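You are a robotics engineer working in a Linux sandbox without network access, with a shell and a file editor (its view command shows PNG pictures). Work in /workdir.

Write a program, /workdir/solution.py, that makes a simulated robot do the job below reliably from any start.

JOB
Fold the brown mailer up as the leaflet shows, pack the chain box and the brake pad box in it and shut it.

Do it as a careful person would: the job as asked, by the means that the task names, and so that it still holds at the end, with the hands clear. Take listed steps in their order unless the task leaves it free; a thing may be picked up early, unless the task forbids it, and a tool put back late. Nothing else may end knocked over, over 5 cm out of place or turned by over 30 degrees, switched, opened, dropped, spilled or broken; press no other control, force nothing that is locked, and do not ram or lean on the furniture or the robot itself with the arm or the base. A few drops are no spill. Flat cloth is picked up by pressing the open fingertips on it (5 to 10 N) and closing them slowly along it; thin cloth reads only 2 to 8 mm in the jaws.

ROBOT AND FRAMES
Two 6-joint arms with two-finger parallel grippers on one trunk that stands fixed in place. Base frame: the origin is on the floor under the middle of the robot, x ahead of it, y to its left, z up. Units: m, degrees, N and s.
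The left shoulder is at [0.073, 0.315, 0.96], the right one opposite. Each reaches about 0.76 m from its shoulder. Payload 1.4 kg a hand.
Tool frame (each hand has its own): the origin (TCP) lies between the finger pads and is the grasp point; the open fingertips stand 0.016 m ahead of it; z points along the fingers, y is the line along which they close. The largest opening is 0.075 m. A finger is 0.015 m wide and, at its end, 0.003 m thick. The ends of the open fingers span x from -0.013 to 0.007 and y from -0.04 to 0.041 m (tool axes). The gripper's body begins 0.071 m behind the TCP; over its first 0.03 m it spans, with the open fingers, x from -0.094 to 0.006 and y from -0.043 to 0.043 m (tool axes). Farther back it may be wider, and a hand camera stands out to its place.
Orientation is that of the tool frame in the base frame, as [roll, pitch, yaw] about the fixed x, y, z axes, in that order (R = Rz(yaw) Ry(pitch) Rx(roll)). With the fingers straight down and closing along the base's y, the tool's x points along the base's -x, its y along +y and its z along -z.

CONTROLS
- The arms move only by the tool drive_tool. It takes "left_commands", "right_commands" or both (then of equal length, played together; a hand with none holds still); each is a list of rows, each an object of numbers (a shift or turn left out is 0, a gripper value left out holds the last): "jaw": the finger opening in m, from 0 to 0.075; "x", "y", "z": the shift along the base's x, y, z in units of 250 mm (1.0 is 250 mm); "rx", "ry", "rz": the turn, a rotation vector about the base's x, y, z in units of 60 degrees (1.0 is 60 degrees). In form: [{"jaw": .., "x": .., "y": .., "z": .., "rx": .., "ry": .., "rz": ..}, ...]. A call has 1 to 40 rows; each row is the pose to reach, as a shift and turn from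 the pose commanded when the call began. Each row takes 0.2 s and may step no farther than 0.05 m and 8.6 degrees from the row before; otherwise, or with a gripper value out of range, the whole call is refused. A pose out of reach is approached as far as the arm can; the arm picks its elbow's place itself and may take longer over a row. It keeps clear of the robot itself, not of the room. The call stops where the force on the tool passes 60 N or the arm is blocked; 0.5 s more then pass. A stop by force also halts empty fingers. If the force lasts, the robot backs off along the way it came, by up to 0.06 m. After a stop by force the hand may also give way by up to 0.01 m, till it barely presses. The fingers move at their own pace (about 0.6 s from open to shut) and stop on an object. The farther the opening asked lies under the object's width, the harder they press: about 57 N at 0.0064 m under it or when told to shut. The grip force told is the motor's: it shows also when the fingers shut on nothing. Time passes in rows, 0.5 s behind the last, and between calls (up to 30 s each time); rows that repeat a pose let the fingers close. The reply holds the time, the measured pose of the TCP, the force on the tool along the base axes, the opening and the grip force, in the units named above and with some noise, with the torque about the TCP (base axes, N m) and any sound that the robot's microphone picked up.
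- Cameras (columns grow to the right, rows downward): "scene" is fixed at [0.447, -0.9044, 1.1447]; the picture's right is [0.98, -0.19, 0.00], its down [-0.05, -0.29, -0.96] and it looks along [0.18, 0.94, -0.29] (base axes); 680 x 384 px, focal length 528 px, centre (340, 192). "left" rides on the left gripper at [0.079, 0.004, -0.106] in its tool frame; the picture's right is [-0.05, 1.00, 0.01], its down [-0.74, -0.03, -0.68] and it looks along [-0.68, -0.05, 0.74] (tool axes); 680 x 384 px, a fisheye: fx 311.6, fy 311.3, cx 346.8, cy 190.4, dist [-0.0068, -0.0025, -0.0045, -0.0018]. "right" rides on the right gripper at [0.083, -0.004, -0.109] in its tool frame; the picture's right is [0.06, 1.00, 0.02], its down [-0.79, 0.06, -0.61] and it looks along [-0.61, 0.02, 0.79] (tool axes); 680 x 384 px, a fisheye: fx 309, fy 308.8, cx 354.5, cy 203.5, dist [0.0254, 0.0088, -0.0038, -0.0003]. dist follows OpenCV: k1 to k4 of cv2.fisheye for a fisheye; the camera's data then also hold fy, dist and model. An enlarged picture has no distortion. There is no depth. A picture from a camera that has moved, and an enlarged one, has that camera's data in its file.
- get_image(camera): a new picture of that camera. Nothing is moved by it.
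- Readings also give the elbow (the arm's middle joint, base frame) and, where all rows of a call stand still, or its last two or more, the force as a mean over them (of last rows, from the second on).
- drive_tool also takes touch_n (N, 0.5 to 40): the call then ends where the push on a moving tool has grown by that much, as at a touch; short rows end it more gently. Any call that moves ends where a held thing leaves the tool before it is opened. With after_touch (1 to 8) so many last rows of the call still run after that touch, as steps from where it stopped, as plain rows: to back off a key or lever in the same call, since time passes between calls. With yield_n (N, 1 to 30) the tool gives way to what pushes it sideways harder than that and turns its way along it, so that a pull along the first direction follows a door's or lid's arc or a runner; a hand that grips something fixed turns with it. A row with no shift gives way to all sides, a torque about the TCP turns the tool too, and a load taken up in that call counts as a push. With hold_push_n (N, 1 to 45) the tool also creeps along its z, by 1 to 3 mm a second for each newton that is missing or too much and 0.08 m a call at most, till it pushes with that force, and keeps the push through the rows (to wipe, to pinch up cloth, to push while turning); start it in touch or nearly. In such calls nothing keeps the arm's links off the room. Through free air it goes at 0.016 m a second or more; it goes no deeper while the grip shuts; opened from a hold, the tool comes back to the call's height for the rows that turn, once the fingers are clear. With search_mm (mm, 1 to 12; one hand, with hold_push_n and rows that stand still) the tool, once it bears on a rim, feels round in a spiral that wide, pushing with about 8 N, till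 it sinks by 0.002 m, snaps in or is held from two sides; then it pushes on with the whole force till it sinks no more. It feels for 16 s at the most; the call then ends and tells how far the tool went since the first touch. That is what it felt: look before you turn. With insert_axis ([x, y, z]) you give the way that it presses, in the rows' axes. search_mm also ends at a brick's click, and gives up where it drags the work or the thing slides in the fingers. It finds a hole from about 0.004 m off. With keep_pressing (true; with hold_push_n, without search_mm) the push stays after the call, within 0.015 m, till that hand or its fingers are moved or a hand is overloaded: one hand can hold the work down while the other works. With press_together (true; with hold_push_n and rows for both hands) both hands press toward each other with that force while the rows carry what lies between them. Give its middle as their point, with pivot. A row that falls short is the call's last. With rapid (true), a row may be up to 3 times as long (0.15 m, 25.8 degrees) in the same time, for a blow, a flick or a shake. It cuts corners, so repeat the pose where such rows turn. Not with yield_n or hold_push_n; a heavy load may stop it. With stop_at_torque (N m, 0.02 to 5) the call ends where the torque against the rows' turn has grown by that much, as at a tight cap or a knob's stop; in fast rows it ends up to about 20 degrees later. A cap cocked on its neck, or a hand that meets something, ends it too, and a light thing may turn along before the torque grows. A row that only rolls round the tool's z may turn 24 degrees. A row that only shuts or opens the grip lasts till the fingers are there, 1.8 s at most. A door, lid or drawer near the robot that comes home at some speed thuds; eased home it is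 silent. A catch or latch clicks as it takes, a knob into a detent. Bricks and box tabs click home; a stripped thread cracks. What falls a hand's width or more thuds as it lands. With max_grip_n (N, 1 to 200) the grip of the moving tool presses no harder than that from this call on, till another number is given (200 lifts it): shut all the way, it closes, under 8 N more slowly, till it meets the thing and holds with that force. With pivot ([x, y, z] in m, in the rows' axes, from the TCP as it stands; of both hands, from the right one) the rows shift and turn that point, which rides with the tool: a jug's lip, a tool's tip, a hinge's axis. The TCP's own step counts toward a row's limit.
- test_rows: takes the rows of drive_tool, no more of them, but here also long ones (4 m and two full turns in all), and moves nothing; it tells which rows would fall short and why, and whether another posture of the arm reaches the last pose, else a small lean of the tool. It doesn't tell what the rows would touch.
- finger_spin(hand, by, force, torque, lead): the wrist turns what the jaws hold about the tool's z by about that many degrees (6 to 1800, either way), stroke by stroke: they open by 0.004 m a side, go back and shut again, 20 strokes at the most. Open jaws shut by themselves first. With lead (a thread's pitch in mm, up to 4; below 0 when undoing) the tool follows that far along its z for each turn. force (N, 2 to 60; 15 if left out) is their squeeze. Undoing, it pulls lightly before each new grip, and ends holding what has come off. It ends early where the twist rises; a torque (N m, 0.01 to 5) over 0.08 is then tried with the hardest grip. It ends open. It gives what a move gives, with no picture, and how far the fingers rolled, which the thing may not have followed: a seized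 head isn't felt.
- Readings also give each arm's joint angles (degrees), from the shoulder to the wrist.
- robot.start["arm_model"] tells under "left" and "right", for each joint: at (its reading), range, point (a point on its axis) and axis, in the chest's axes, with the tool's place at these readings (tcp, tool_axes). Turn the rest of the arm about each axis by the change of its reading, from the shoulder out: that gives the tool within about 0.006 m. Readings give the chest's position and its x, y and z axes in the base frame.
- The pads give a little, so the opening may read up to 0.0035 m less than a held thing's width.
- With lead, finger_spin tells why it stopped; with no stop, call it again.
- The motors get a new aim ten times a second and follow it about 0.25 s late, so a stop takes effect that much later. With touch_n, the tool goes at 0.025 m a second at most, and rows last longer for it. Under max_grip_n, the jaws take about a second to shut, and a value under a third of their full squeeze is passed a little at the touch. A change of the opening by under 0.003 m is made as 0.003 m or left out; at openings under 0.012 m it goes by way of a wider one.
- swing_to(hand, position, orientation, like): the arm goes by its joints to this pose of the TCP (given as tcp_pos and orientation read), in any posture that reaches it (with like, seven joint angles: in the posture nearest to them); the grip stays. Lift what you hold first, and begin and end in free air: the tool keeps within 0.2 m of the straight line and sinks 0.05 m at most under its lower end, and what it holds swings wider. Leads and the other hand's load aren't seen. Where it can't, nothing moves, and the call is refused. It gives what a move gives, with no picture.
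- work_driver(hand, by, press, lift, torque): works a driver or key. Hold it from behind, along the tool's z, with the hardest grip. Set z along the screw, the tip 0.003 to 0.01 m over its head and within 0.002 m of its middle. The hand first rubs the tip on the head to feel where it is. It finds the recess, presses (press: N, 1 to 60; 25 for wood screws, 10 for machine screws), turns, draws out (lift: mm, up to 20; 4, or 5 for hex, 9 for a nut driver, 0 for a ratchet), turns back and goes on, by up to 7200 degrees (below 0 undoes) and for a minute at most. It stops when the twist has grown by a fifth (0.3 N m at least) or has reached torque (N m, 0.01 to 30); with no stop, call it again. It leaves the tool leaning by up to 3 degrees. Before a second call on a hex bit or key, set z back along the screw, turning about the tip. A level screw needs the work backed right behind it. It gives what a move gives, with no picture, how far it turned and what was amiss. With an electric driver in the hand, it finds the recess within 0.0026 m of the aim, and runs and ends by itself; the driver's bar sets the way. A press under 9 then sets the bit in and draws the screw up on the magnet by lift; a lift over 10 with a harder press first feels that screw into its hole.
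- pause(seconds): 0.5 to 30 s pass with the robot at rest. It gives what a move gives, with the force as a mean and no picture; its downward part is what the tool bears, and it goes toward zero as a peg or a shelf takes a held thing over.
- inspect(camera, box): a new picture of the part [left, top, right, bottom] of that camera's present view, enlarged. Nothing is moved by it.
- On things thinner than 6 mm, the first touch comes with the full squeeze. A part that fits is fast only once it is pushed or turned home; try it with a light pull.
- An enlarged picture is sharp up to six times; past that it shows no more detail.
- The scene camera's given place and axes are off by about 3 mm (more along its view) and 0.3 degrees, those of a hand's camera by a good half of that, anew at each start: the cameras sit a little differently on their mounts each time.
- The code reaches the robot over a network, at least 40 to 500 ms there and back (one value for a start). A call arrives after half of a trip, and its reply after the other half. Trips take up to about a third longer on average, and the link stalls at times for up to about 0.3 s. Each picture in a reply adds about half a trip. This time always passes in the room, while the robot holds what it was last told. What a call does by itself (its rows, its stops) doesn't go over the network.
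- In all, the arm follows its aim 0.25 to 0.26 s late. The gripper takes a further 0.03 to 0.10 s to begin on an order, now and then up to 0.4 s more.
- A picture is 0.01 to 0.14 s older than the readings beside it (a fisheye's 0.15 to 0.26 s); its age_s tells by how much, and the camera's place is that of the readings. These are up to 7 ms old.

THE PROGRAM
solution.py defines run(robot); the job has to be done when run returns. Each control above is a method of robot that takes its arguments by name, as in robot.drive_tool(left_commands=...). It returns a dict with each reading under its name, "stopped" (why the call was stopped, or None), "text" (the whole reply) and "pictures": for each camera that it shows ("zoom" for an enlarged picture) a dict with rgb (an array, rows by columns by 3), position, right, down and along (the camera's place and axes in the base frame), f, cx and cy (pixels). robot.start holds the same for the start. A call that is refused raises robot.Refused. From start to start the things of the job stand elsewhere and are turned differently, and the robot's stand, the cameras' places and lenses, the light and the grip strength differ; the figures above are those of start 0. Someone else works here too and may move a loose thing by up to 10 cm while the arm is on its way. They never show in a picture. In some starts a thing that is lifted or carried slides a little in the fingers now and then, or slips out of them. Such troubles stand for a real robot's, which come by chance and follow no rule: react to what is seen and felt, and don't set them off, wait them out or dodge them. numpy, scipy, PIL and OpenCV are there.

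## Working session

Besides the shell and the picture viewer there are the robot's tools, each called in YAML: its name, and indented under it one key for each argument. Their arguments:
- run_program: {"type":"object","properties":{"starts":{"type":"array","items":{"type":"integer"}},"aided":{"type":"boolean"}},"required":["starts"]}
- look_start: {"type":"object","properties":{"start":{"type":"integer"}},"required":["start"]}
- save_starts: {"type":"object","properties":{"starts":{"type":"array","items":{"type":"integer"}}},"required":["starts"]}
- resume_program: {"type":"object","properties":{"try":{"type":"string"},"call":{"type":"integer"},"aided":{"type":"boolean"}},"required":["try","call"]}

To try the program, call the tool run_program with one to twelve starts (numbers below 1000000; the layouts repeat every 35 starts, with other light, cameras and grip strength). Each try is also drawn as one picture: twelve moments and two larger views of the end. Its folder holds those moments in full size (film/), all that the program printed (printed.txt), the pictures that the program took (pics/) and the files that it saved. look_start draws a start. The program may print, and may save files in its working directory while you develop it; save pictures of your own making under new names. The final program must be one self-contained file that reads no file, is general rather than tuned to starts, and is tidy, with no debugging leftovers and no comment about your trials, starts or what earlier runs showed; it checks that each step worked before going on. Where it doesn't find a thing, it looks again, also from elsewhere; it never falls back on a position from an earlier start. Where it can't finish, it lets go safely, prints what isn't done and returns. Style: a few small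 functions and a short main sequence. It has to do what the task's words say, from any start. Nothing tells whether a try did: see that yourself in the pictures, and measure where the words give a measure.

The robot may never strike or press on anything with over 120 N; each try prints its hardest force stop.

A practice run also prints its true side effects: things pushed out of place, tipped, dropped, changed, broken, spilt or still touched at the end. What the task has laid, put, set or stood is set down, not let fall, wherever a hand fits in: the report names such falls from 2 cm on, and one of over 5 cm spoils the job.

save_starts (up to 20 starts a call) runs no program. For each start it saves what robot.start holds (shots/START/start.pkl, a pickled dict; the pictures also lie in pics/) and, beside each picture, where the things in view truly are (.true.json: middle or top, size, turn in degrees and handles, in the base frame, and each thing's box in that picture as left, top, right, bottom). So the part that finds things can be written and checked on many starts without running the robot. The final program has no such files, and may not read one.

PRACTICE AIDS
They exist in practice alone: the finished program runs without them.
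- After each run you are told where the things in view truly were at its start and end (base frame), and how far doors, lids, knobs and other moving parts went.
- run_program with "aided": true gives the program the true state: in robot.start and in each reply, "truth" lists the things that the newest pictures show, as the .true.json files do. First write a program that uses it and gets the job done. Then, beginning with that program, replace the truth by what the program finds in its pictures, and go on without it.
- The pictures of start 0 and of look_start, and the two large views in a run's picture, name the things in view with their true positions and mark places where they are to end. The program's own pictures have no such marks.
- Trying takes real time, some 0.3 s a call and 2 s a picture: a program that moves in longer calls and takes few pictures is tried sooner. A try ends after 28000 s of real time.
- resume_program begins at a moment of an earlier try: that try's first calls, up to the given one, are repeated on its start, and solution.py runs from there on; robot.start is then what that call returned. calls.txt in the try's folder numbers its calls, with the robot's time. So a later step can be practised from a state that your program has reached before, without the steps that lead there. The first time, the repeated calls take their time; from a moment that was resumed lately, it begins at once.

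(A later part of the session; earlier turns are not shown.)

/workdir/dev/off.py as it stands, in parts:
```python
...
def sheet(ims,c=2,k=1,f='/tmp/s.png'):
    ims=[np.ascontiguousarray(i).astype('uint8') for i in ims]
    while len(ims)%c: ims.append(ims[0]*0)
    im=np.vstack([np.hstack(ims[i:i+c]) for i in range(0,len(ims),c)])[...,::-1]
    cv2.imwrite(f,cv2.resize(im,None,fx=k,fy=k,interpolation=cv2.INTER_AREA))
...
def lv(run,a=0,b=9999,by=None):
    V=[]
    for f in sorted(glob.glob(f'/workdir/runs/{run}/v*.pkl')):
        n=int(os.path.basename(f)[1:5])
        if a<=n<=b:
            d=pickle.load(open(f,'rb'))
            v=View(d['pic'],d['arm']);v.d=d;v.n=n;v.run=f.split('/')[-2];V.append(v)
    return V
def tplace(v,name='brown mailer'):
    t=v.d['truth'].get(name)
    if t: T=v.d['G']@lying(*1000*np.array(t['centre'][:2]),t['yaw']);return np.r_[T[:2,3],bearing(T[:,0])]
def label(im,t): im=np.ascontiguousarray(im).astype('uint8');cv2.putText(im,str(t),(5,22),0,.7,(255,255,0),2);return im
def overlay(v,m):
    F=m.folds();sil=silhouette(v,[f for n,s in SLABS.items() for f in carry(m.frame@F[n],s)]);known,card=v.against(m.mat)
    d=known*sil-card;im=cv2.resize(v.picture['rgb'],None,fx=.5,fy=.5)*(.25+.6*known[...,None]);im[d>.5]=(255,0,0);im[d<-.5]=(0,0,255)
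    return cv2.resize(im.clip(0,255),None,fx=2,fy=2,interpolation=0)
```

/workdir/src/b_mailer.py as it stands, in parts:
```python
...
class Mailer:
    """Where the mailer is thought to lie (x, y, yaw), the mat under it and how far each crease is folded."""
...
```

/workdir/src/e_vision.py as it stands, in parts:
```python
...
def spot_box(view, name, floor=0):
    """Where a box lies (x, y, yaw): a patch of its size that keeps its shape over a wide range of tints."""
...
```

run_program:
  starts: [31,0,7,10]
  aided: true

```text
start 31: the program ran to its end; ended at 873 s after 400 calls; force stops 0; side effects: wm box is still touched; picture: runs/070_start31/film.png
truly, at the start (base frame, m): brown mailer middle [0.4, -0.008, 0.734], turned -179.0 degrees; chain box middle [0.373, 0.236, 0.742], turned -19.0 degrees; brown mailer inside top [0.4, -0.012, 0.736], turned -179.0 degrees; brake pad box middle [0.348, -0.402, 0.74], turned 125.0 degrees; brown mailer lid middle [0.404, -0.177, 0.734], turned to -0.0 degrees (shut 90.0, open 0.0); brown mailer right lid wing middle [0.298, -0.18, 0.734], turned to 0.0 degrees (shut 90.0, open 0.0); brown mailer back wall middle [0.402, -0.094, 0.734], turned to -0.0 degrees (shut 90.0, open 0.0); brown mailer tuck flap middle [0.405, -0.257, 0.734], turned to -0.0 degrees (shut 90.0, open 0.0); brown mailer right back ear middle [0.288, -0.094, 0.734], turned to 0.0 degrees (shut 90.0, open 0.0); brown mailer left lid wing middle [0.509, -0.175, 0.734], turned to 0.0 degrees (shut 90.0, open 0.0); brown mailer left back ear middle [0.516, -0.09, 0.734], turned to 0.0 degrees (shut 90.0, open 0.0); brown mailer right outer wall middle [0.275, -0.01, 0.734], turned to -0.0 degrees (shut 90.0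, open 0.0); brown mailer right wall top middle [0.24, -0.011, 0.734], turned to -0.0 degrees (shut 90.0, open 0.0); brown mailer right inner wall middle [0.206, -0.012, 0.734], turned to -0.0 degrees (shut 90.0, open 0.0); brown mailer left outer wall middle [0.525, -0.005, 0.734], turned to -0.0 degrees (shut 90.0, open 0.0); brown mailer front wall middle [0.398, 0.077, 0.734], turned to 0.0 degrees (shut 90.0, open 0.0)
truly, at the end (base frame, m): brown mailer middle [0.388, 0.013, 0.734], turned -86.0 degrees; chain box middle [0.343, 0.362, 0.742], turned -90.0 degrees; brake pad box middle [0.348, -0.402, 0.74], turned 125.0 degrees; brown mailer right front ear middle [0.362, -0.081, 0.766], turned to 84.9 degrees (shut 90.0, open 0.0); brown mailer right back ear middle [0.431, -0.077, 0.768], turned to 82.1 degrees (shut 90.0, open 0.0); brown mailer right outer wall middle [0.397, -0.112, 0.734], turned to 0.1 degrees (shut 90.0, open 0.0); brown mailer front wall middle [0.331, 0.009, 0.765], turned to 84.6 degrees (shut 90.0, open 0.0); brown mailer left lid wing middle [0.456, 0.124, 0.848], turned to -0.6 degrees (shut 90.0, open 0.0); brown mailer left wall top middle [0.378, 0.145, 0.787], turned to 40.5 degrees (shut 90.0, open 0.0); brown mailer left inner wall middle [0.381, 0.115, 0.799], turned to 71.8 degrees (shut 90.0, open 0.0); brown mailer right wall top middle [0.4, -0.146, 0.734], turned to -0.1 degrees (shut 90.0, open 0.0); brown mailer back wall middle [0.447, 0.017, 0.765], turned to 79.7 degrees (shut 90.0, open 0.0); brown mailer left outer wall middle [0.38, 0.126, 0.759], turned to 51.9 degrees (shut 90.0, open 0.0); brown mailer left back ear middle [0.417, 0.108, 0.768], turned to 84.5 degrees (shut 90.0, open 0.0); brown mailer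 right inner wall middle [0.402, -0.181, 0.734], turned to -0.1 degrees (shut 90.0, open 0.0); brown mailer right lid wing middle [0.464, -0.086, 0.849], turned to 18.6 degrees (shut 90.0, open 0.0)
truly, parts that move: brown mailer lid turns from 90 (shut) to 0 (open) degrees: -0 at the start, -5.6 to 5.4 on the way, -5.5 at the end; brown mailer right lid wing turns from 90 (shut) to 0 (open) degrees: 0 at the start, 0 to 41.9 on the way, 18.6 at the end; brown mailer back wall turns from 90 (shut) to 0 (open) degrees: -0 at the start, -0 to 137.8 on the way, 79.7 at the end; brown mailer tuck flap turns from 90 (shut) to 0 (open) degrees: -0 at the start, -0 to 0.1 on the way, 0 at the end; brown mailer right back ear turns from 90 (shut) to 0 (open) degrees: 0 at the start, -4.6 to 139.1 on the way, 82.1 at the end; brown mailer left lid wing turns from 90 (shut) to 0 (open) degrees: 0 at the start, -1.3 to 0.1 on the way, -0.6 at the end; brown mailer left back ear turns from 90 (shut) to 0 (open) degrees: 0 at the start, -4.6 to 141.7 on the way, 84.5 at the end; brown mailer right outer wall turns from 90 (shut) to 0 (open) degrees: -0 at the start, -0 to 0.8 on the way, 0.1 at the end
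FAILED S13 locking the left inner wall @400

start 0: the program crashed; ended at 926 s after 429 calls; force stops 0; side effects: wm box is still touched; wm box left inner is still touched; picture: runs/070_start0/film.png
truly, at the start (base frame, m): brown mailer middle [0.47, 0.157, 0.738], turned -68.0 degrees; chain box middle [0.553, 0.412, 0.746], turned -140.0 degrees; brown mailer inside top [0.474, 0.158, 0.739], turned -68.0 degrees; brake pad box middle [0.516, -0.217, 0.746], turned 149.0 degrees; brown mailer left inner wall middle [0.397, 0.337, 0.738], turned to 0.0 degrees (shut 90.0, open 0.0); brown mailer left wall top middle [0.41, 0.305, 0.738], turned to 0.0 degrees (shut 90.0, open 0.0); brown mailer left outer wall middle [0.423, 0.273, 0.738], turned to -0.0 degrees (shut 90.0, open 0.0); brown mailer left front ear middle [0.349, 0.23, 0.738], turned to -0.0 degrees (shut 90.0, open 0.0); brown mailer left back ear middle [0.505, 0.294, 0.738], turned to 0.0 degrees (shut 90.0, open 0.0)
truly, at the end (base frame, m): brown mailer middle [0.43, 0.0, 0.738], turned -83.0 degrees; chain box middle [0.553, 0.412, 0.746], turned -140.0 degrees; brown mailer inside top [0.434, 0.0, 0.739], turned -83.0 degrees; brake pad box middle [0.473, -0.341, 0.746], turned -91.0 degrees; brown mailer left inner wall middle [0.421, 0.074, 0.777], turned to 93.3 degrees (shut 90.0, open 0.0); brown mailer left wall top middle [0.419, 0.092, 0.803], turned to 59.9 degrees (shut 90.0, open 0.0); brown mailer right front ear middle [0.407, -0.095, 0.771], turned to 85.7 degrees (shut 90.0, open 0.0); brown mailer left back ear middle [0.453, 0.093, 0.77], turned to 89.1 degrees (shut 90.0, open 0.0); brown mailer left outer wall middle [0.419, 0.093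, 0.77], turned to 87.9 degrees (shut 90.0, open 0.0); brown mailer right back ear middle [0.474, -0.088, 0.77], turned to 83.7 degrees (shut 90.0, open 0.0); brown mailer left front ear middle [0.386, 0.085, 0.771], turned to 89.1 degrees (shut 90.0, open 0.0); brown mailer front wall middle [0.373, -0.007, 0.769], turned to 83.7 degrees (shut 90.0, open 0.0); brown mailer right outer wall middle [0.444, -0.125, 0.738], turned to 0.1 degrees (shut 90.0, open 0.0); brown mailer back wall middle [0.487, 0.006, 0.769], turned to 84.0 degrees (shut 90.0, open 0.0); brown mailer left lid wing middle [0.485, 0.112, 0.853], turned to -0.6 degrees (shut 90.0, open 0.0); brown mailer lid middle [0.497, 0.007, 0.853], turned to -1.1 degrees (shut 90.0, open 0.0)
truly, parts that move: brown mailer left inner wall turns from 90 (shut) to 0 (open) degrees: 0 at the start, 0 to 134.9 on the way, 93.3 at the end; brown mailer left wall top turns from 90 (shut) to 0 (open) degrees: 0 at the start, -0.2 to 90.4 on the way, 59.9 at the end; brown mailer left outer wall turns from 90 (shut) to 0 (open) degrees: -0 at the start, -0.3 to 90.5 on the way, 87.9 at the end; brown mailer left front ear turns from 90 (shut) to 0 (open) degrees: -0 at the start, -11.5 to 142.3 on the way, 89.1 at the end; brown mailer left back ear turns from 90 (shut) to 0 (open) degrees: 0 at the start, -24.8 to 142.2 on the way, 89.1 at the end; brown mailer front wall turns from 90 (shut) to 0 (open) degrees: 0 at the start, -5.2 to 140.4 on the way, 83.7 at the end; brown mailer right front ear turns from 90 (shut) to 0 (open) degrees: -0 at the start, -11.5 to 144.1 on the way, 85.7 at the end; brown mailer right outer wall turns from 90 (shut) to 0 (open) degrees: -0 at the start, -0.4 to 0.8 on the way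, 0.1 at the end
iler, *arguments):
       ~~~~^^^^^^^^^^^^^^^^^^^^^^^^^
  File "/workdir/dev/harness.py", line 145, in logged
    try: ok=step(*a)
            ~~~~^^^^
  File "/workdir/src/j_sides.py", line 97, in lock_side
    seat_tabs(rig, mailer, side)
    ~~~~~~~~~^^^^^^^^^^^^^^^^^^^
  File "/workdir/src/j_sides.py", line 86, in seat_tabs
    rig.trace({side: [at(84, 38), at(84, 15)]}, 3)
    ~~~~~~~~~^^^^^^^^^^^^^^^^^^^^^^^^^^^^^^^^^^^^^
  File "/workdir/src/d_motion.py", line 60, in trace
    self.play({side: track[1:] for side, track in tracks.items()}, **options)
    ~~~~~~~~~^^^^^^^^^^^^^^^^^^^^^^^^^^^^^^^^^^^^^^^^^^^^^^^^^^^^^^^^^^^^^^^^
  File "/workdir/src/d_motion.py", line 40, in play
    raise Trouble('a move fell short (%s)' % (stopped or 'out of reach'))
harness.Trouble: a move fell short (stopped in row 13 (left hand): the arm was blocked (forearm on the other arm); the commanded pose is now the measured one)

During handling of the above exception, another exception occurred:

Traceback (most recent call last):
  File "solution.py", line 3, in run
    def run(robot): go(robot,cheat=True)
                    ~~^^^^^^^^^^^^^^^^^^
  File "/workdir/dev/harness.py", line 149, in go
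    try: attempt(rig,m,what,logged,*args)
         ~~~~~~~^^^^^^^^^^^^^^^^^^^^^^^^^
  File "/workdir/src/l_main.py", line 42, in attempt
    let_go(rig, mailer)
    ~~~~~~^^^^^^^^^^^^^
  File "/workdir/src/l_main.py", line 27, in let_go
    rig.press({side: 0 * Z})
    ~~~~~~~~~^^^^^^^^^^^^^^^
  File "/workdir/src/d_motion.py", line 122, in press
    self.play({side: [self.arms[side].aim] * count for side in pushes})
    ~~~~~~~~~^^^^^^^^^^^^^^^^^^^^^^^^^^^^^^^^^^^^^^^^^^^^^^^^^^^^^^^^^^
  File "/workdir/src/d_motion.py", line 26, in play
    reply = self.call('drive_tool', **commands, **options)
  File "/workdir/src/d_motion.py", line 10, in call
    reply = getattr(self.robot, control)(**arguments)
  File "/workdir/dev/harness.py", line 44, in g
    r=f(**kw); H.n+=1; H.last=r; s.note(r); autotrace(name,r); autock(r)
Refused: row 1 steps farther than a row can; nothing moved

start 7: the program ran to its end; ended at 252 s after 181 calls; force stops 0; side effects: none; picture: runs/070_start7/film.png
truly, at the start (base frame, m): brown mailer middle [0.392, -0.135, 0.734], turned -43.0 degrees; chain box middle [0.402, 0.237, 0.742], turned -143.0 degrees; brown mailer inside top [0.394, -0.133, 0.735], turned -43.0 degrees; brake pad box middle [0.435, -0.438, 0.741], turned 167.0 degrees; brown mailer left inner wall middle [0.25, -0.002, 0.734], turned to -0.0 degrees (shut 90.0, open 0.0); brown mailer left wall top middle [0.275, -0.026, 0.734], turned to -0.0 degrees (shut 90.0, open 0.0); brown mailer left outer wall middle [0.301, -0.05, 0.734], turned to -0.0 degrees (shut 90.0, open 0.0); brown mailer left back ear middle [0.367, 0.004, 0.734], turned to 0.0 degrees (shut 90.0, open 0.0); brown mailer left lid wing middle [0.431, 0.06, 0.734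], turned to 0.0 degrees (shut 90.0, open 0.0); brown mailer left front ear middle [0.251, -0.119, 0.734], turned to -0.0 degrees (shut 90.0, open 0.0); brown mailer back wall middle [0.45, -0.073, 0.734], turned to -0.0 degrees (shut 90.0, open 0.0); brown mailer lid middle [0.508, -0.012, 0.734], turned to -0.0 degrees (shut 90.0, open 0.0); brown mailer front wall middle [0.333, -0.197, 0.734], turned to 0.0 degrees (shut 90.0, open 0.0); brown mailer tuck flap middle [0.563, 0.046, 0.734], turned to -0.0 degrees (shut 90.0, open 0.0); brown mailer right back ear middle [0.532, -0.152, 0.734], turned to 0.0 degrees (shut 90.0, open 0.0); brown mailer right front ear middle [0.417, -0.275, 0.734], turned to -0.0 degrees (shut 90.0, open 0.0)
truly, at the end (base frame, m): brown mailer middle [0.392, -0.135, 0.734], turned -43.0 degrees; chain box middle [0.388, 0.263, 0.758], turned -137.0 degrees; brown mailer inside top [0.394, -0.133, 0.735], turned -43.0 degrees; brake pad box middle [0.435, -0.438, 0.741], turned 167.0 degrees; brown mailer right front ear middle [0.417, -0.275, 0.734], turned to -0.0 degrees (shut 90.0, open 0.0); brown mailer front wall middle [0.333, -0.197, 0.734], turned to 0.0 degrees (shut 90.0, open 0.0); brown mailer right outer wall middle [0.483, -0.221, 0.734], turned to -0.0 degrees (shut 90.0, open 0.0); brown mailer right wall top middle [0.508, -0.245, 0.734], turned to 0.0 degrees (shut 90.0, open 0.0); brown mailer right inner wall middle [0.533, -0.268, 0.734], turned to 0.0 degrees (shut 90.0, open 0.0); brown mailer left front ear middle [0.251, -0.119, 0.734], turned to -0.0 degrees (shut 90.0, open 0.0); brown mailer right back ear middle [0.532, -0.152, 0.734], turned to 0.0 degrees (shut 90.0, open 0.0); brown mailer left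 outer wall middle [0.301, -0.05, 0.734], turned to -0.0 degrees (shut 90.0, open 0.0); brown mailer left lid wing middle [0.431, 0.06, 0.734], turned to 0.0 degrees (shut 90.0, open 0.0); red towel middle [0.694, 0.452, 0.748], its own corners [[0.726, 0.391, 0.733], [0.787, 0.461, 0.733], [0.606, 0.487, 0.733], [0.612, 0.326, 0.733]], 35% lying open; brown mailer back wall middle [0.45, -0.073, 0.734], turned to -0.0 degrees (shut 90.0, open 0.0)
truly, parts that move: brown mailer left inner wall turns from 90 (shut) to 0 (open) degrees: -0 at the start, -0 to -0 on the way, -0 at the end; brown mailer left wall top turns from 90 (shut) to 0 (open) degrees: -0 at the start, -0 to -0 on the way, -0 at the end; brown mailer left outer wall turns from 90 (shut) to 0 (open) degrees: -0 at the start, -0 to -0 on the way, -0 at the end; brown mailer left back ear turns from 90 (shut) to 0 (open) degrees: 0 at the start, 0 to 0 on the way, 0 at the end; brown mailer left lid wing turns from 90 (shut) to 0 (open) degrees: 0 at the start, 0 to 0 on the way, 0 at the end; brown mailer left front ear turns from 90 (shut) to 0 (open) degrees: -0 at the start, -0 to -0 on the way, -0 at the end; brown mailer back wall turns from 90 (shut) to 0 (open) degrees: -0 at the start, -0 to -0 on the way, -0 at the end; brown mailer lid turns from 90 (shut) to 0 (open) degrees: -0 at the start, -0 to -0 on the way, -0 at the end
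FAILED S0 moving the chain box aside @181 moving the chain box aside failed: the chain box is not to be seen

start 10: the program crashed; ended at 168 s after 122 calls; force stops 0; side effects: wm box left front ear is still touched; wm box right inner is still touched; picture: runs/070_start10/film.png
truly, at the start (base frame, m): brown mailer middle [0.331, 0.026, 0.742], turned -104.0 degrees; chain box middle [0.27, 0.413, 0.75], turned -180.0 degrees; brown mailer inside top [0.335, 0.025, 0.743], turned -104.0 degrees; brake pad box middle [0.413, -0.234, 0.749], turned 34.0 degrees; brown mailer left inner wall middle [0.379, 0.214, 0.742], turned to 0.0 degrees (shut 90.0, open 0.0); brown mailer left wall top middle [0.371, 0.181, 0.742], turned to 0.0 degrees (shut 90.0, open 0.0); brown mailer left front ear middle [0.278, 0.157, 0.742], turned to -0.0 degrees (shut 90.0, open 0.0); brown mailer left outer wall middle [0.362, 0.147, 0.742], turned to -0.0 degrees (shut 90.0, open 0.0); brown mailer left back ear middle [0.441, 0.115, 0.742], turned to 0.0 degrees (shut 90.0, open 0.0); brown mailer right front ear middle [0.222, -0.063, 0.742], turned to -0.0 degrees (shut 90.0, open 0.0); brown mailer right outer wall middle [0.3, -0.095, 0.742], turned to -0.0 degrees (shut 90.0, open 0.0); brown mailer right wall top middle [0.292, -0.129, 0.742], turned to 0.0 degrees (shut 90.0, open 0.0); brown mailer right inner wall middle [0.283, -0.162, 0.742], turned to 0.0 degrees (shut 90.0, open 0.0); brown mailer front wall middle [0.249, 0.047, 0.742], turned to 0.0 degrees (shut 90.0, open 0.0); brown mailer right back ear middle [0.385, -0.105, 0.742], turned to 0.0 degrees (shut 90.0, open 0.0); brown mailer back wall middle [0.414, 0.005, 0.742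], turned to -0.0 degrees (shut 90.0, open 0.0)
truly, at the end (base frame, m): brown mailer middle [0.378, 0.013, 0.742], turned -108.0 degrees; chain box middle [0.27, 0.413, 0.75], turned -180.0 degrees; brown mailer inside top [0.382, 0.011, 0.743], turned -108.0 degrees; brake pad box middle [0.344, -0.333, 0.749], turned 90.0 degrees; brown mailer left front ear middle [0.332, 0.147, 0.742], turned to 0.4 degrees (shut 90.0, open 0.0); brown mailer right wall top middle [0.329, -0.14, 0.742], turned to -0.2 degrees (shut 90.0, open 0.0); brown mailer right inner wall middle [0.319, -0.172, 0.742], turned to 0.2 degrees (shut 90.0, open 0.0); brown mailer right outer wall middle [0.34, -0.106, 0.742], turned to -0.0 degrees (shut 90.0, open 0.0); brown mailer right back ear middle [0.423, -0.121, 0.742], turned to 0.9 degrees (shut 90.0, open 0.0); brown mailer left wall top middle [0.426, 0.165, 0.742], turned to 0.0 degrees (shut 90.0, open 0.0); brown mailer left outer wall middle [0.416, 0.132, 0.742], turned to 0.2 degrees (shut 90.0, open 0.0); brown mailer left inner wall middle [0.437, 0.198, 0.742], turned to -0.0 degrees (shut 90.0, open 0.0); brown mailer right front ear middle [0.263, -0.07, 0.742], turned to 0.8 degrees (shut 90.0, open 0.0); brown mailer front wall middle [0.297, 0.039, 0.742], turned to -0.0 degrees (shut 90.0, open 0.0); brown mailer right lid wing middle [0.507, -0.139, 0.742], turned to 0.8 degrees (shut 90.0, open 0.0); brown mailer left back ear middle [0.492, 0.095, 0.742], turned to 0.0 degrees (shut 90.0, open 0.0)
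truly, parts that move: brown mailer left inner wall turns from 90 (shut) to 0 (open) degrees: 0 at the start, 0 to 0 on the way, -0 at the end; brown mailer left wall top turns from 90 (shut) to 0 (open) degrees: 0 at the start, 0 to 0 on the way, 0 at the end; brown mailer left front ear turns from 90 (shut) to 0 (open) degrees: -0 at the start, -0 to 0.9 on the way, 0.4 at the end; brown mailer left outer wall turns from 90 (shut) to 0 (open) degrees: -0 at the start, -0 to 0.2 on the way, 0.2 at the end; brown mailer left back ear turns from 90 (shut) to 0 (open) degrees: 0 at the start, 0 to 0 on the way, 0 at the end; brown mailer right front ear turns from 90 (shut) to 0 (open) degrees: -0 at the start, -0 to 0.8 on the way, 0.8 at the end; brown mailer right outer wall turns from 90 (shut) to 0 (open) degrees: -0 at the start, -0.1 to -0 on the way, -0 at the end; brown mailer right wall top turns from 90 (shut) to 0 (open) degrees: 0 at the start, -0.2 to 0 on the way, -0.2 at the end
 37, in attempt
    if step(rig, mailer, *arguments):
       ~~~~^^^^^^^^^^^^^^^^^^^^^^^^^
  File "/workdir/dev/harness.py", line 145, in logged
    try: ok=step(*a)
            ~~~~^^^^
  File "/workdir/src/h_boxes.py", line 82, in square_blank
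    rig.press({side: arm.push + (0.3, 0.3, 0) * (arm.goal[:3, 3] - arm.tip) for side, arm in rig.arms.items()})
    ~~~~~~~~~^^^^^^^^^^^^^^^^^^^^^^^^^^^^^^^^^^^^^^^^^^^^^^^^^^^^^^^^^^^^^^^^^^^^^^^^^^^^^^^^^^^^^^^^^^^^^^^^^^
  File "/workdir/src/d_motion.py", line 122, in press
    self.play({side: [self.arms[side].aim] * count for side in pushes})
    ~~~~~~~~~^^^^^^^^^^^^^^^^^^^^^^^^^^^^^^^^^^^^^^^^^^^^^^^^^^^^^^^^^^
  File "/workdir/src/d_motion.py", line 40, in play
    raise Trouble('a move fell short (%s)' % (stopped or 'out of reach'))
harness.Trouble: a move fell short (stopped in row 4 (right hand): the arm was blocked; the commanded pose is now the measured one)

During handling of the above exception, another exception occurred:

Traceback (most recent call last):
  File "solution.py", line 3, in run
    def run(robot): go(robot,cheat=True)
                    ~~^^^^^^^^^^^^^^^^^^
  File "/workdir/dev/harness.py", line 149, in go
    try: attempt(rig,m,what,logged,*args)
         ~~~~~~~^^^^^^^^^^^^^^^^^^^^^^^^^
  File "/workdir/src/l_main.py", line 42, in attempt
    let_go(rig, mailer)
    ~~~~~~^^^^^^^^^^^^^
  File "/workdir/src/l_main.py", line 27, in let_go
    rig.press({side: 0 * Z})
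    ~~~~~~~~~^^^^^^^^^^^^^^^
  File "/workdir/src/d_motion.py", line 122, in press
    self.play({side: [self.arms[side].aim] * count for side in pushes})
    ~~~~~~~~~^^^^^^^^^^^^^^^^^^^^^^^^^^^^^^^^^^^^^^^^^^^^^^^^^^^^^^^^^^
  File "/workdir/src/d_motion.py", line 26, in play
    reply = self.call('drive_tool', **commands, **options)
  File "/workdir/src/d_motion.py", line 10, in call
    reply = getattr(self.robot, control)(**arguments)
  File "/workdir/dev/harness.py", line 44, in g
    r=f(**kw); H.n+=1; H.last=r; s.note(r); autotrace(name,r); autock(r)
Refused: row 1 steps farther than a row can; nothing moved
```

```bash
cd /workdir && cat > dev/lg <<'E'
#!/bin/bash
n=${1:-$(ls /workdir/runs | tail -1 | cut -c1-3)}
for d in /workdir/runs/${n}_*; do echo == $(basename $d); sed -E 's/^(S[0-9]+ @[0-9]+).*/\1/; s/ +/ /g; s/\[ /[/g' $d/log.txt | tr -d '\n' | sed -E 's/(S[0-9]+ @)/\n\1/g' | tail -n ${2:-40}; echo; done
E
chmod +x dev/lg; dev/lg
```

```text
== 070_start0
survey 20 [468.4 161.3 -67.5] res [0.62, 0.74, 0.58] G [-0.1 -0.1 0.5] cpu 7
S0 @64
S1 @67
S2 @86
S3 @121 #127 see[1.7 1.1 -0. ]  #138 see[1.3 3. -0. ] rw=14/15 
S4 @138 #146 see[3.8 2.2 -0.4] rw=13/15  #160 see[1.9 -0.3 0.2] bw=24/23 rw=15/17 
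S5 @160 #171 see[-4.1 2.6 0.1] f=24/23 bw=24/23 rw=10/8  #195 see[1.1 2.1 0.1] fw=85/84 bw=21/21 rw=7/8 
S6 @195 #203 see[1.4 0.3 0.2] fw=84/84 bw=22/21 rw=8/8  #233 see[5.9 0.2 -0.1] fw=84/77 bw=89/87 rw=19/16 
S7 @233 #241 see[3.3 2.2 0.3] fw=77/77 bw=89/87 rw=17/16  #257 see[3.8 1.4 -1. ] fw=77/77 bw=84/82 rbe=0/-0 rw=16/16  not done @257 [429.9 1. -81.5] M[0. 0. 0.] bw=82 fw=77 lbe=-11 lfe=-1 lw=-1 l=1 rfe=-1 rw=16 #274 see[3. 3.3 -1.2] fw=77/77 bw=80/79 rbe=83/84 rw=15/16 
S8 @274 #290 see[3.3 1.2 -1.6] fw=77/78 bw=80/79 rfe=82/86 rbe=84/84 rw=16/16 
S9 @290 #298 see[12.6 -6.7 2.4] fw=79/78 bw=79/79 rfe=86/86 rbe=84/84 rw=16/16  #314 see[-0.2 -0.3 -0.9] fw=79/78 bw=79/78 lbe=82/-5 rfe=86/86 rbe=84/84 rw=16/16  not done @314 [431. -1. -82.5] M[0. 0. 0.] bw=78 fw=78 lfe=-1 lw=-1 l=1 rbe=84 rfe=86 rw=16 #331 see[1. -1.3 0.4] fw=79/78 bw=78/78 lbe=82/85 rfe=86/86 rbe=84/84 rw=16/16 
S10 @331 #347 see[-1.7 -0.7 -1.1] fw=79/80 bw=78/78 lfe=82/85 lbe=85/85 rfe=86/86 rbe=84/84 rw=16/16 
S11 @347
S12 @358 #370 see[-2.9 -10.7 -1.7] fw=80/84 bw=86/87 lfe=85/85 lbe=85/85 liw=27/34 rfe=86/86 rbe=84/84 rw=16/16 
S13 @370 >>#384 the left forearm leant on something, up to 4 N >>#385 the left forearm leant on something, up to 6 N >>#386 the left forearm leant on something, up to 4 N >>#387 the left forearm leant on something, up to 18 N >>#388 the left forearm leant on something, up to 18 N >>#389 the left forearm leant on something, up to 15 N >>#390 the left forearm leant on something, up to 23 N >>#391 left hand out of reach, approached as far as the arm can: row 4 (row 4: the arm would meet the other arm; short by 0.004 m and 1.0 degrees) | the left forearm leant on something, up to 24 N >>#392 left hand out of reach, approached as far as the arm can: row 1 (row 1: the arm would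 meet the other arm; short by 0.006 m and 0.0 degrees) | the left forearm leant on something, up to 21 N >>#393 the left forearm leant on something, up to 19 N >>#394 the left forearm leant on something, up to 14 N >>#395 the left forearm leant on something, up to 10 N >>#396 the left forearm leant on something, up to 21 N >>#397 the left forearm leant on something, up to 18 N >>#398 the left forearm leant on something, up to 20 N >>#399 the left forearm leant on something, up to 19 N >>#400 the left forearm leant on something, up to 13 N >>#401 the left forearm leant on something, up to 10 N >>#402 the left forearm leant on something, up to 21 N >>#403 the left forearm leant on something, up to 17 N >>#404 the left forearm leant on something, up to 18 N >>#405 the left forearm leant on something, up to 23 N not done @405 [431. -8. -84.5] M[-1.3 -2.9 2. ] bw=85 fw=84 liw=72 low=52 lwt=32 lw=-1 l=-1 rbe=84 rfe=86 rw=16 >>#421 the left forearm leant on something, up to 4 N >>#422 the left forearm leant on something, up to 6 N >>#423 the left forearm leant on something, up to 5 N >>#424 the left forearm leant on something, up to 18 N >>#425 the left forearm leant on something, up to 17 N >>#426 the left forearm leant on something, up to 13 N >>#427 the left forearm leant on something, up to 29 N | stops so far: 1 | stopped in row 13 (left hand): the arm was blocked (forearm on the other arm); the commanded pose is now the measured one trouble @427 a move fell short (stopped in row 13 (left hand): the arm was blocked (forearm on the other arm); the commanded pose is now the measured one)
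== 070_start10
survey 20 [324.1 24.8 -104.1] res [0.56, 0.78, 0.6] G [-6.9 -0.6 -0.1] cpu 7
S0 @70
S1 @73
S2 @92 >>#102 stops so far: 1 | stopped in row 26 (right hand): the arm was blocked (hand on something outside); the commanded pose is now the measured one trouble @102 a move fell short (stopped in row 26 (right hand): the arm was blocked (hand on something outside); the commanded pose is now the measured one) >>#104 stops so far: 1 >>#105 stops so far: 1 >>#106 stops so far: 1 >>#107 stops so far: 1 >>#108 stops so far: 1 >>#109 stops so far: 1 >>#110 stops so far: 1 >>#111 stops so far: 1 >>#112 stops so far: 1 >>#114 stops so far: 1 >>#115 stops so far: 1 >>#116 stops so far: 1 >>#117 stops so far: 1 >>#118 stops so far: 1 >>#119 stops so far: 1 >>#120 stops so far: 2 | stopped in row 4 (right hand): the arm was blocked; the commanded pose is now the measured one trouble @120 a move fell short (stopped in row 4 (right hand): the arm was blocked; the commanded pose is now the measured one)
== 070_start31
survey 20 [394.6 -5.5 -178.9] res [0.65, 0.76, 0.47] G [-5.4 1.6 0.1] cpu 7
S0 @67
S1 @89
S2 @92
S3 @113 #119 see[2.3 0.4 -0.2]  #130 see[3.1 -0.3 -0.5] rw=16/17 
S4 @130 #138 see[2.2 0.2 -0.8] rw=17/17  #152 see[2.2 0.5 -0.7] bw=24/23 rw=18/19 
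S5 @152 #163 see[-2.1 -0.4 -0.5] f=23/23 bw=23/23 rw=11/8  #187 see[0.1 -0.6 0.3] fw=85/85 bw=22/21 rw=10/8 
S6 @187 #195 see[0.4 0.3 0.1] fw=85/85 bw=22/21 rw=9/8  #225 see[3.1 -2.6 -0.5] fw=83/85 bw=83/80 rw=14/19 
S7 @225 #233 see[2.6 -2.1 -0.6] fw=85/85 bw=81/80 rw=19/19  #249 see[3.2 -1.1 -0.8] fw=84/85 bw=76/74 rbe=82/82 rw=18/19 
S8 @249 #265 see[0.8 0.2 -0. ] fw=83/80 bw=75/74 rfe=82/85 rbe=83/82 rw=19/19 
S9 @265 #273 see[1.2 -0.1 -0.1] fw=80/80 bw=75/74 rfe=85/85 rbe=84/82 rw=18/19  #289 see[1.7 0.2 0.1] fw=80/80 bw=74/73 lbe=83/84 rfe=85/85 rbe=83/82 rw=18/19 
S10 @289 #305 see[1.9 0.8 0. ] fw=82/81 bw=75/73 lfe=82/86 lbe=84/84 rfe=85/85 rbe=83/82 rw=18/19 
S11 @305
S12 @316 #328 see[0.9 -3.5 -0.2] fw=85/85 bw=79/79 lfe=86/86 lbe=84/84 liw=35/30 rfe=85/85 rbe=83/82 rw=17/19 
S13 @328 >>#345 the left forearm leant on something, up to 17 N >>#346 the left forearm leant on something, up to 17 N >>#347 the left forearm leant on something, up to 13 N >>#348 the left forearm leant on something, up to 20 N >>#349 the left forearm leant on something, up to 18 N >>#350 the left forearm leant on something, up to 24 N >>#351 the left forearm leant on something, up to 23 N >>#352 the left forearm leant on something, up to 20 N >>#353 the left forearm leant on something, up to 10 N >>#354 the left forearm leant on something, up to 21 N >>#355 the left forearm leant on something, up to 21 N >>#356 the left forearm leant on something, up to 24 N >>#357 the left forearm leant on something, up to 23 N >>#358 the left forearm leant on something, up to 18 N >>#359 the left forearm leant on something, up to 11 N >>#360 the left forearm leant on something, up to 21 N >>#361 the left forearm leant on something, up to 19 N >>#362 the left forearm leant on something, up to 25 N >>#363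 the left forearm leant on something, up to 30 N not done @363 [396.7 -14.4 -93.9] M[-3.9 -2.3 1. ] bw=80 fw=85 liw=72 low=52 lwt=34 lw=-1 rbe=82 rfe=85 rw=19 >>#381 the left forearm leant on something, up to 22 N >>#382 the left forearm leant on something, up to 19 N >>#383 the left forearm leant on something, up to 19 N >>#384 the left forearm leant on something, up to 28 N >>#385 the left forearm leant on something, up to 27 N >>#386 the left forearm leant on something, up to 27 N >>#387 the left forearm leant on something, up to 26 N >>#388 the left forearm leant on something, up to 18 N >>#389 the left forearm leant on something, up to 11 N >>#390 the left forearm leant on something, up to 28 N >>#391 the left forearm leant on something, up to 27 N >>#392 the left forearm leant on something, up to 26 N >>#393 the left forearm leant on something, up to 26 N >>#394 the left forearm leant on something, up to 18 N >>#395 the left forearm leant on something, up to 12 N >>#396 the left forearm leant on something, up to 25 N >>#397 the left forearm leant on something, up to 26 N >>#398 the left forearm leant on something, up to 27 N >>#399 the left forearm leant on something, up to 26 N not done @399 [396.7 -14.4 -93.9] M[-29. -16.1 8. ] bw=80 fw=85 lbe=84 liw=72 low=52 lwt=40 lw=-1 rbe=82 rfe=85
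== 070_start7
survey 20 [393. -131.2 -43. ] res [0.5, 0.84, 0.67] G [1. 3.7 0. ] cpu 7
S0 @64 trouble @75 the chain box is not in the hand trouble @108 the chain box is not to be seen trouble @141 the chain box is not to be seen trouble @174 the chain box is not to be seen
```

```bash
cd /workdir && dev/tr 68 82 070_start7; dev/tr 98 120 070_start10 | cut -c1-140; cd dev; python - <<'E'
from off import *
V=lv('070_start7',69,72)
print([ (v.n,tplace(v,'chain box'),spot_box(v,CHAIN)) for v in V])
ims=[V[-1].picture['rgb']]+[cv2.resize(cv2.imread(f'/workdir/runs/{f}.png')[...,::-1],(680,384)) for f in('070_start7/s000','070_start10/s000','070_start31/s000')]
sheet(ims)
E
```

```text
#68 R[128 -288 199] e[-1 1 -1] w75 | 
#69 L[-266 232 111] e[-1 0 0] w75 | 
#72 L[-251 274 13] e[-4 0 9] w75 | 
#73 L[-248 275 6] e[0 1 2] w0 | 
#74 L[-246 275 5] e[1 1 1] w0 | 
#75 L[-249 274 21] e[-1 0 -1] w0 | 
#78 L[-247 275 22] e[1 1 0] w20 | 
#79 L[-249 274 89] e[-1 0 -1] w20 | 
#98 L[-385 -135 199] e[-1 -1 -1] w75 R[448 78 200] e[-1 1 0] w75 | 
#99 L[-150 -67 63] e[-1 -1 3] w0 R[149 66 60] e[-1 0 0] w0 | 
#100 L[-149 -65 1] e[0 1 1] w0 R[148 65 0] e[-2 0 0] w0 | 
#101 L[-148 -65 0] e[1 0 0] p[0 0 -2] w0 | 
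#102 L[-146 -50 0] e[-23 -50 0] p[0 0 -2] w0 R[147 110 -1] e[20 -76 -1] p[0 0 -2] w0 | M[344 19 -103]
#102 >> stops so far: 1 | stopped in row 26 (right hand): the arm was blocked (hand on something outside); the commanded pose is now the mea
#104 L[-145 -48 0] e[1 3 0] w0 | 
#104 >> stops so far: 1
#105 L[-146 -47 0] e[0 3 0] w20 | M[350 16 -103]
#105 >> stops so far: 1
#106 L[-145 -48 90] e[1 3 0] w20 | 
#106 >> stops so far: 1
#107 >> stops so far: 1
#108 R[148 116 0] e[1 7 1] w19 | 
#108 >> stops so far: 1
#109 R[153 93 84] e[7 -16 -6] w20 | 
#109 >> stops so far: 1
#110 L[-382 -131 200] e[3 2 0] w20 | 
#110 >> stops so far: 1
#111 R[81 -12 190] e[6 -16 -5] w74 | 
#111 >> stops so far: 1
#112 >> stops so far: 1
#114 L[-389 -146 200] e[3 2 0] w20 R[454 20 196] e[6 -16 -4] w74 | 
#114 >> stops so far: 1
#115 R[454 18 195] e[6 -17 -5] w74 | 
#115 >> stops so far: 1
#116 L[-148 -63 59] e[2 2 -1] w0 R[155 47 54] e[6 -18 -6] w0 | 
#116 >> stops so far: 1
#117 L[-148 -62 0] e[2 4 0] w0 R[156 47 1] e[6 -18 1] w0 | 
#117 >> stops so far: 1
#118 L[-147 -62 0] e[2 3 0] p[0 0 -2] w0 | 
#118 >> stops so far: 1
#119 L[-146 -58 -1] e[-20 -35 -1] p[0 0 -2] w0 R[158 51 -4] e[29 -103 -4] p[0 0 -2] w0 | 
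#119 >> stops so far: 1
#120 L[-154 -49 1] e[-28 -26 1] p[6 11 -2] w0 R[166 36 2] e[37 -118 2] p[-9 31 -2] w0 | M[371 12 -108]
#120 >> stops so far: 2 | stopped in row 4 (right hand): the arm was blocked; the commanded pose is now the measured one
[(71, array([ 402.9,  240.9, -143. ]), array([398.9, 238.2,  36.9]))]
```

View /tmp/s.png

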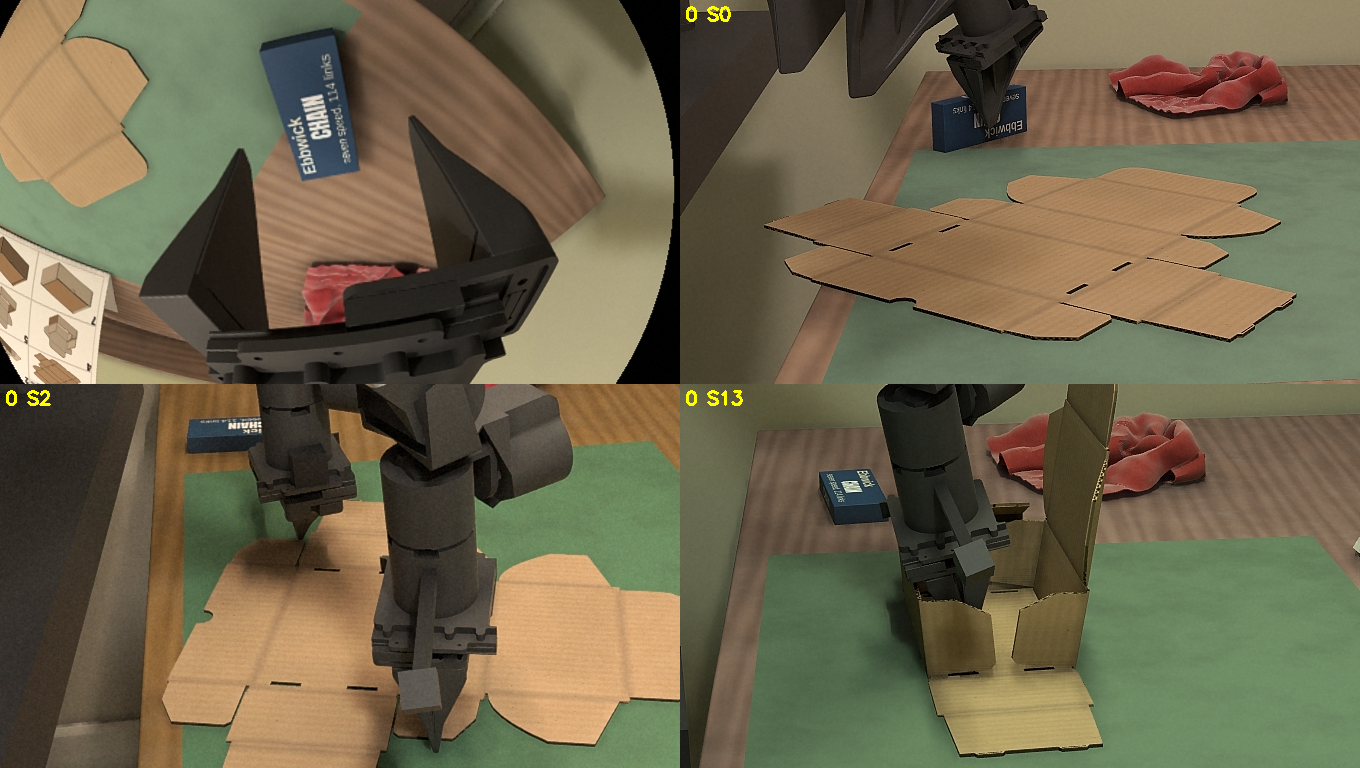

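```bash
cd /workdir/dev; cat >> off.py <<'E'
SH=lambda n:''.join(w[0] for w in n.split())
def tmailer(v):
    m=v.d['m'];p=tplace(v);A={n:v.d['truth'].get('brown mailer '+n,{}).get('now',v.d['old'].get(SH(n),0)) for n in PANELS};A[FLOOR]=v.d['old'].get('tilt',0)
    return Mailer(p if p is not None else v.d['old']['M'],m.mat,A)
E
python - <<'E'
from off import *
ims=[]
for n in (233,257,298,314,370,331):
    v=lv('070_start0',n,n)[0];ims.append(label(overlay(v,tmailer(v)),n))
sheet(ims)
E
cd ..; dev/tr 243 256 070_start0 | cut -c1-110
```

```text
#243 R[155 72 13] e[-1 0 1] w0 | 
#244 R[133 79 8] e[7 7 -3] w0 | rbe=-20 bw=83
#245 R[136 62 11] e[7 7 -2] p[-1 -1 1] w0 | rbe=-0
#246 R[113 24 19] e[-13 -14 1] p[-3 -3 1] w0 | M[430 1 -81]
#247 R[111 23 24] e[-3 -1 2] p[-1 -1 1] w0 | 
#248 R[96 16 20] e[-3 0 1] p[0 0 1] w0 | 
#249 R[80 16 19] e[-2 0 2] p[0 -1 1] w0 | 
#250 R[70 20 14] e[0 -1 -1] p[0 -1 1] w0 | 
#251 L[-58 -20 -7] e[-8 -7 -10] p[0 0 -28] w0 R[61 27 13] e[0 -1 0] p[0 -1 1] w0 | 
#253 R[170 39 18] e[0 2 1] w0 | 
#254 R[184 -12 130] e[-1 3 0] w0 | 
#255 R[137 -37 201] e[-3 2 1] w75 | 
```

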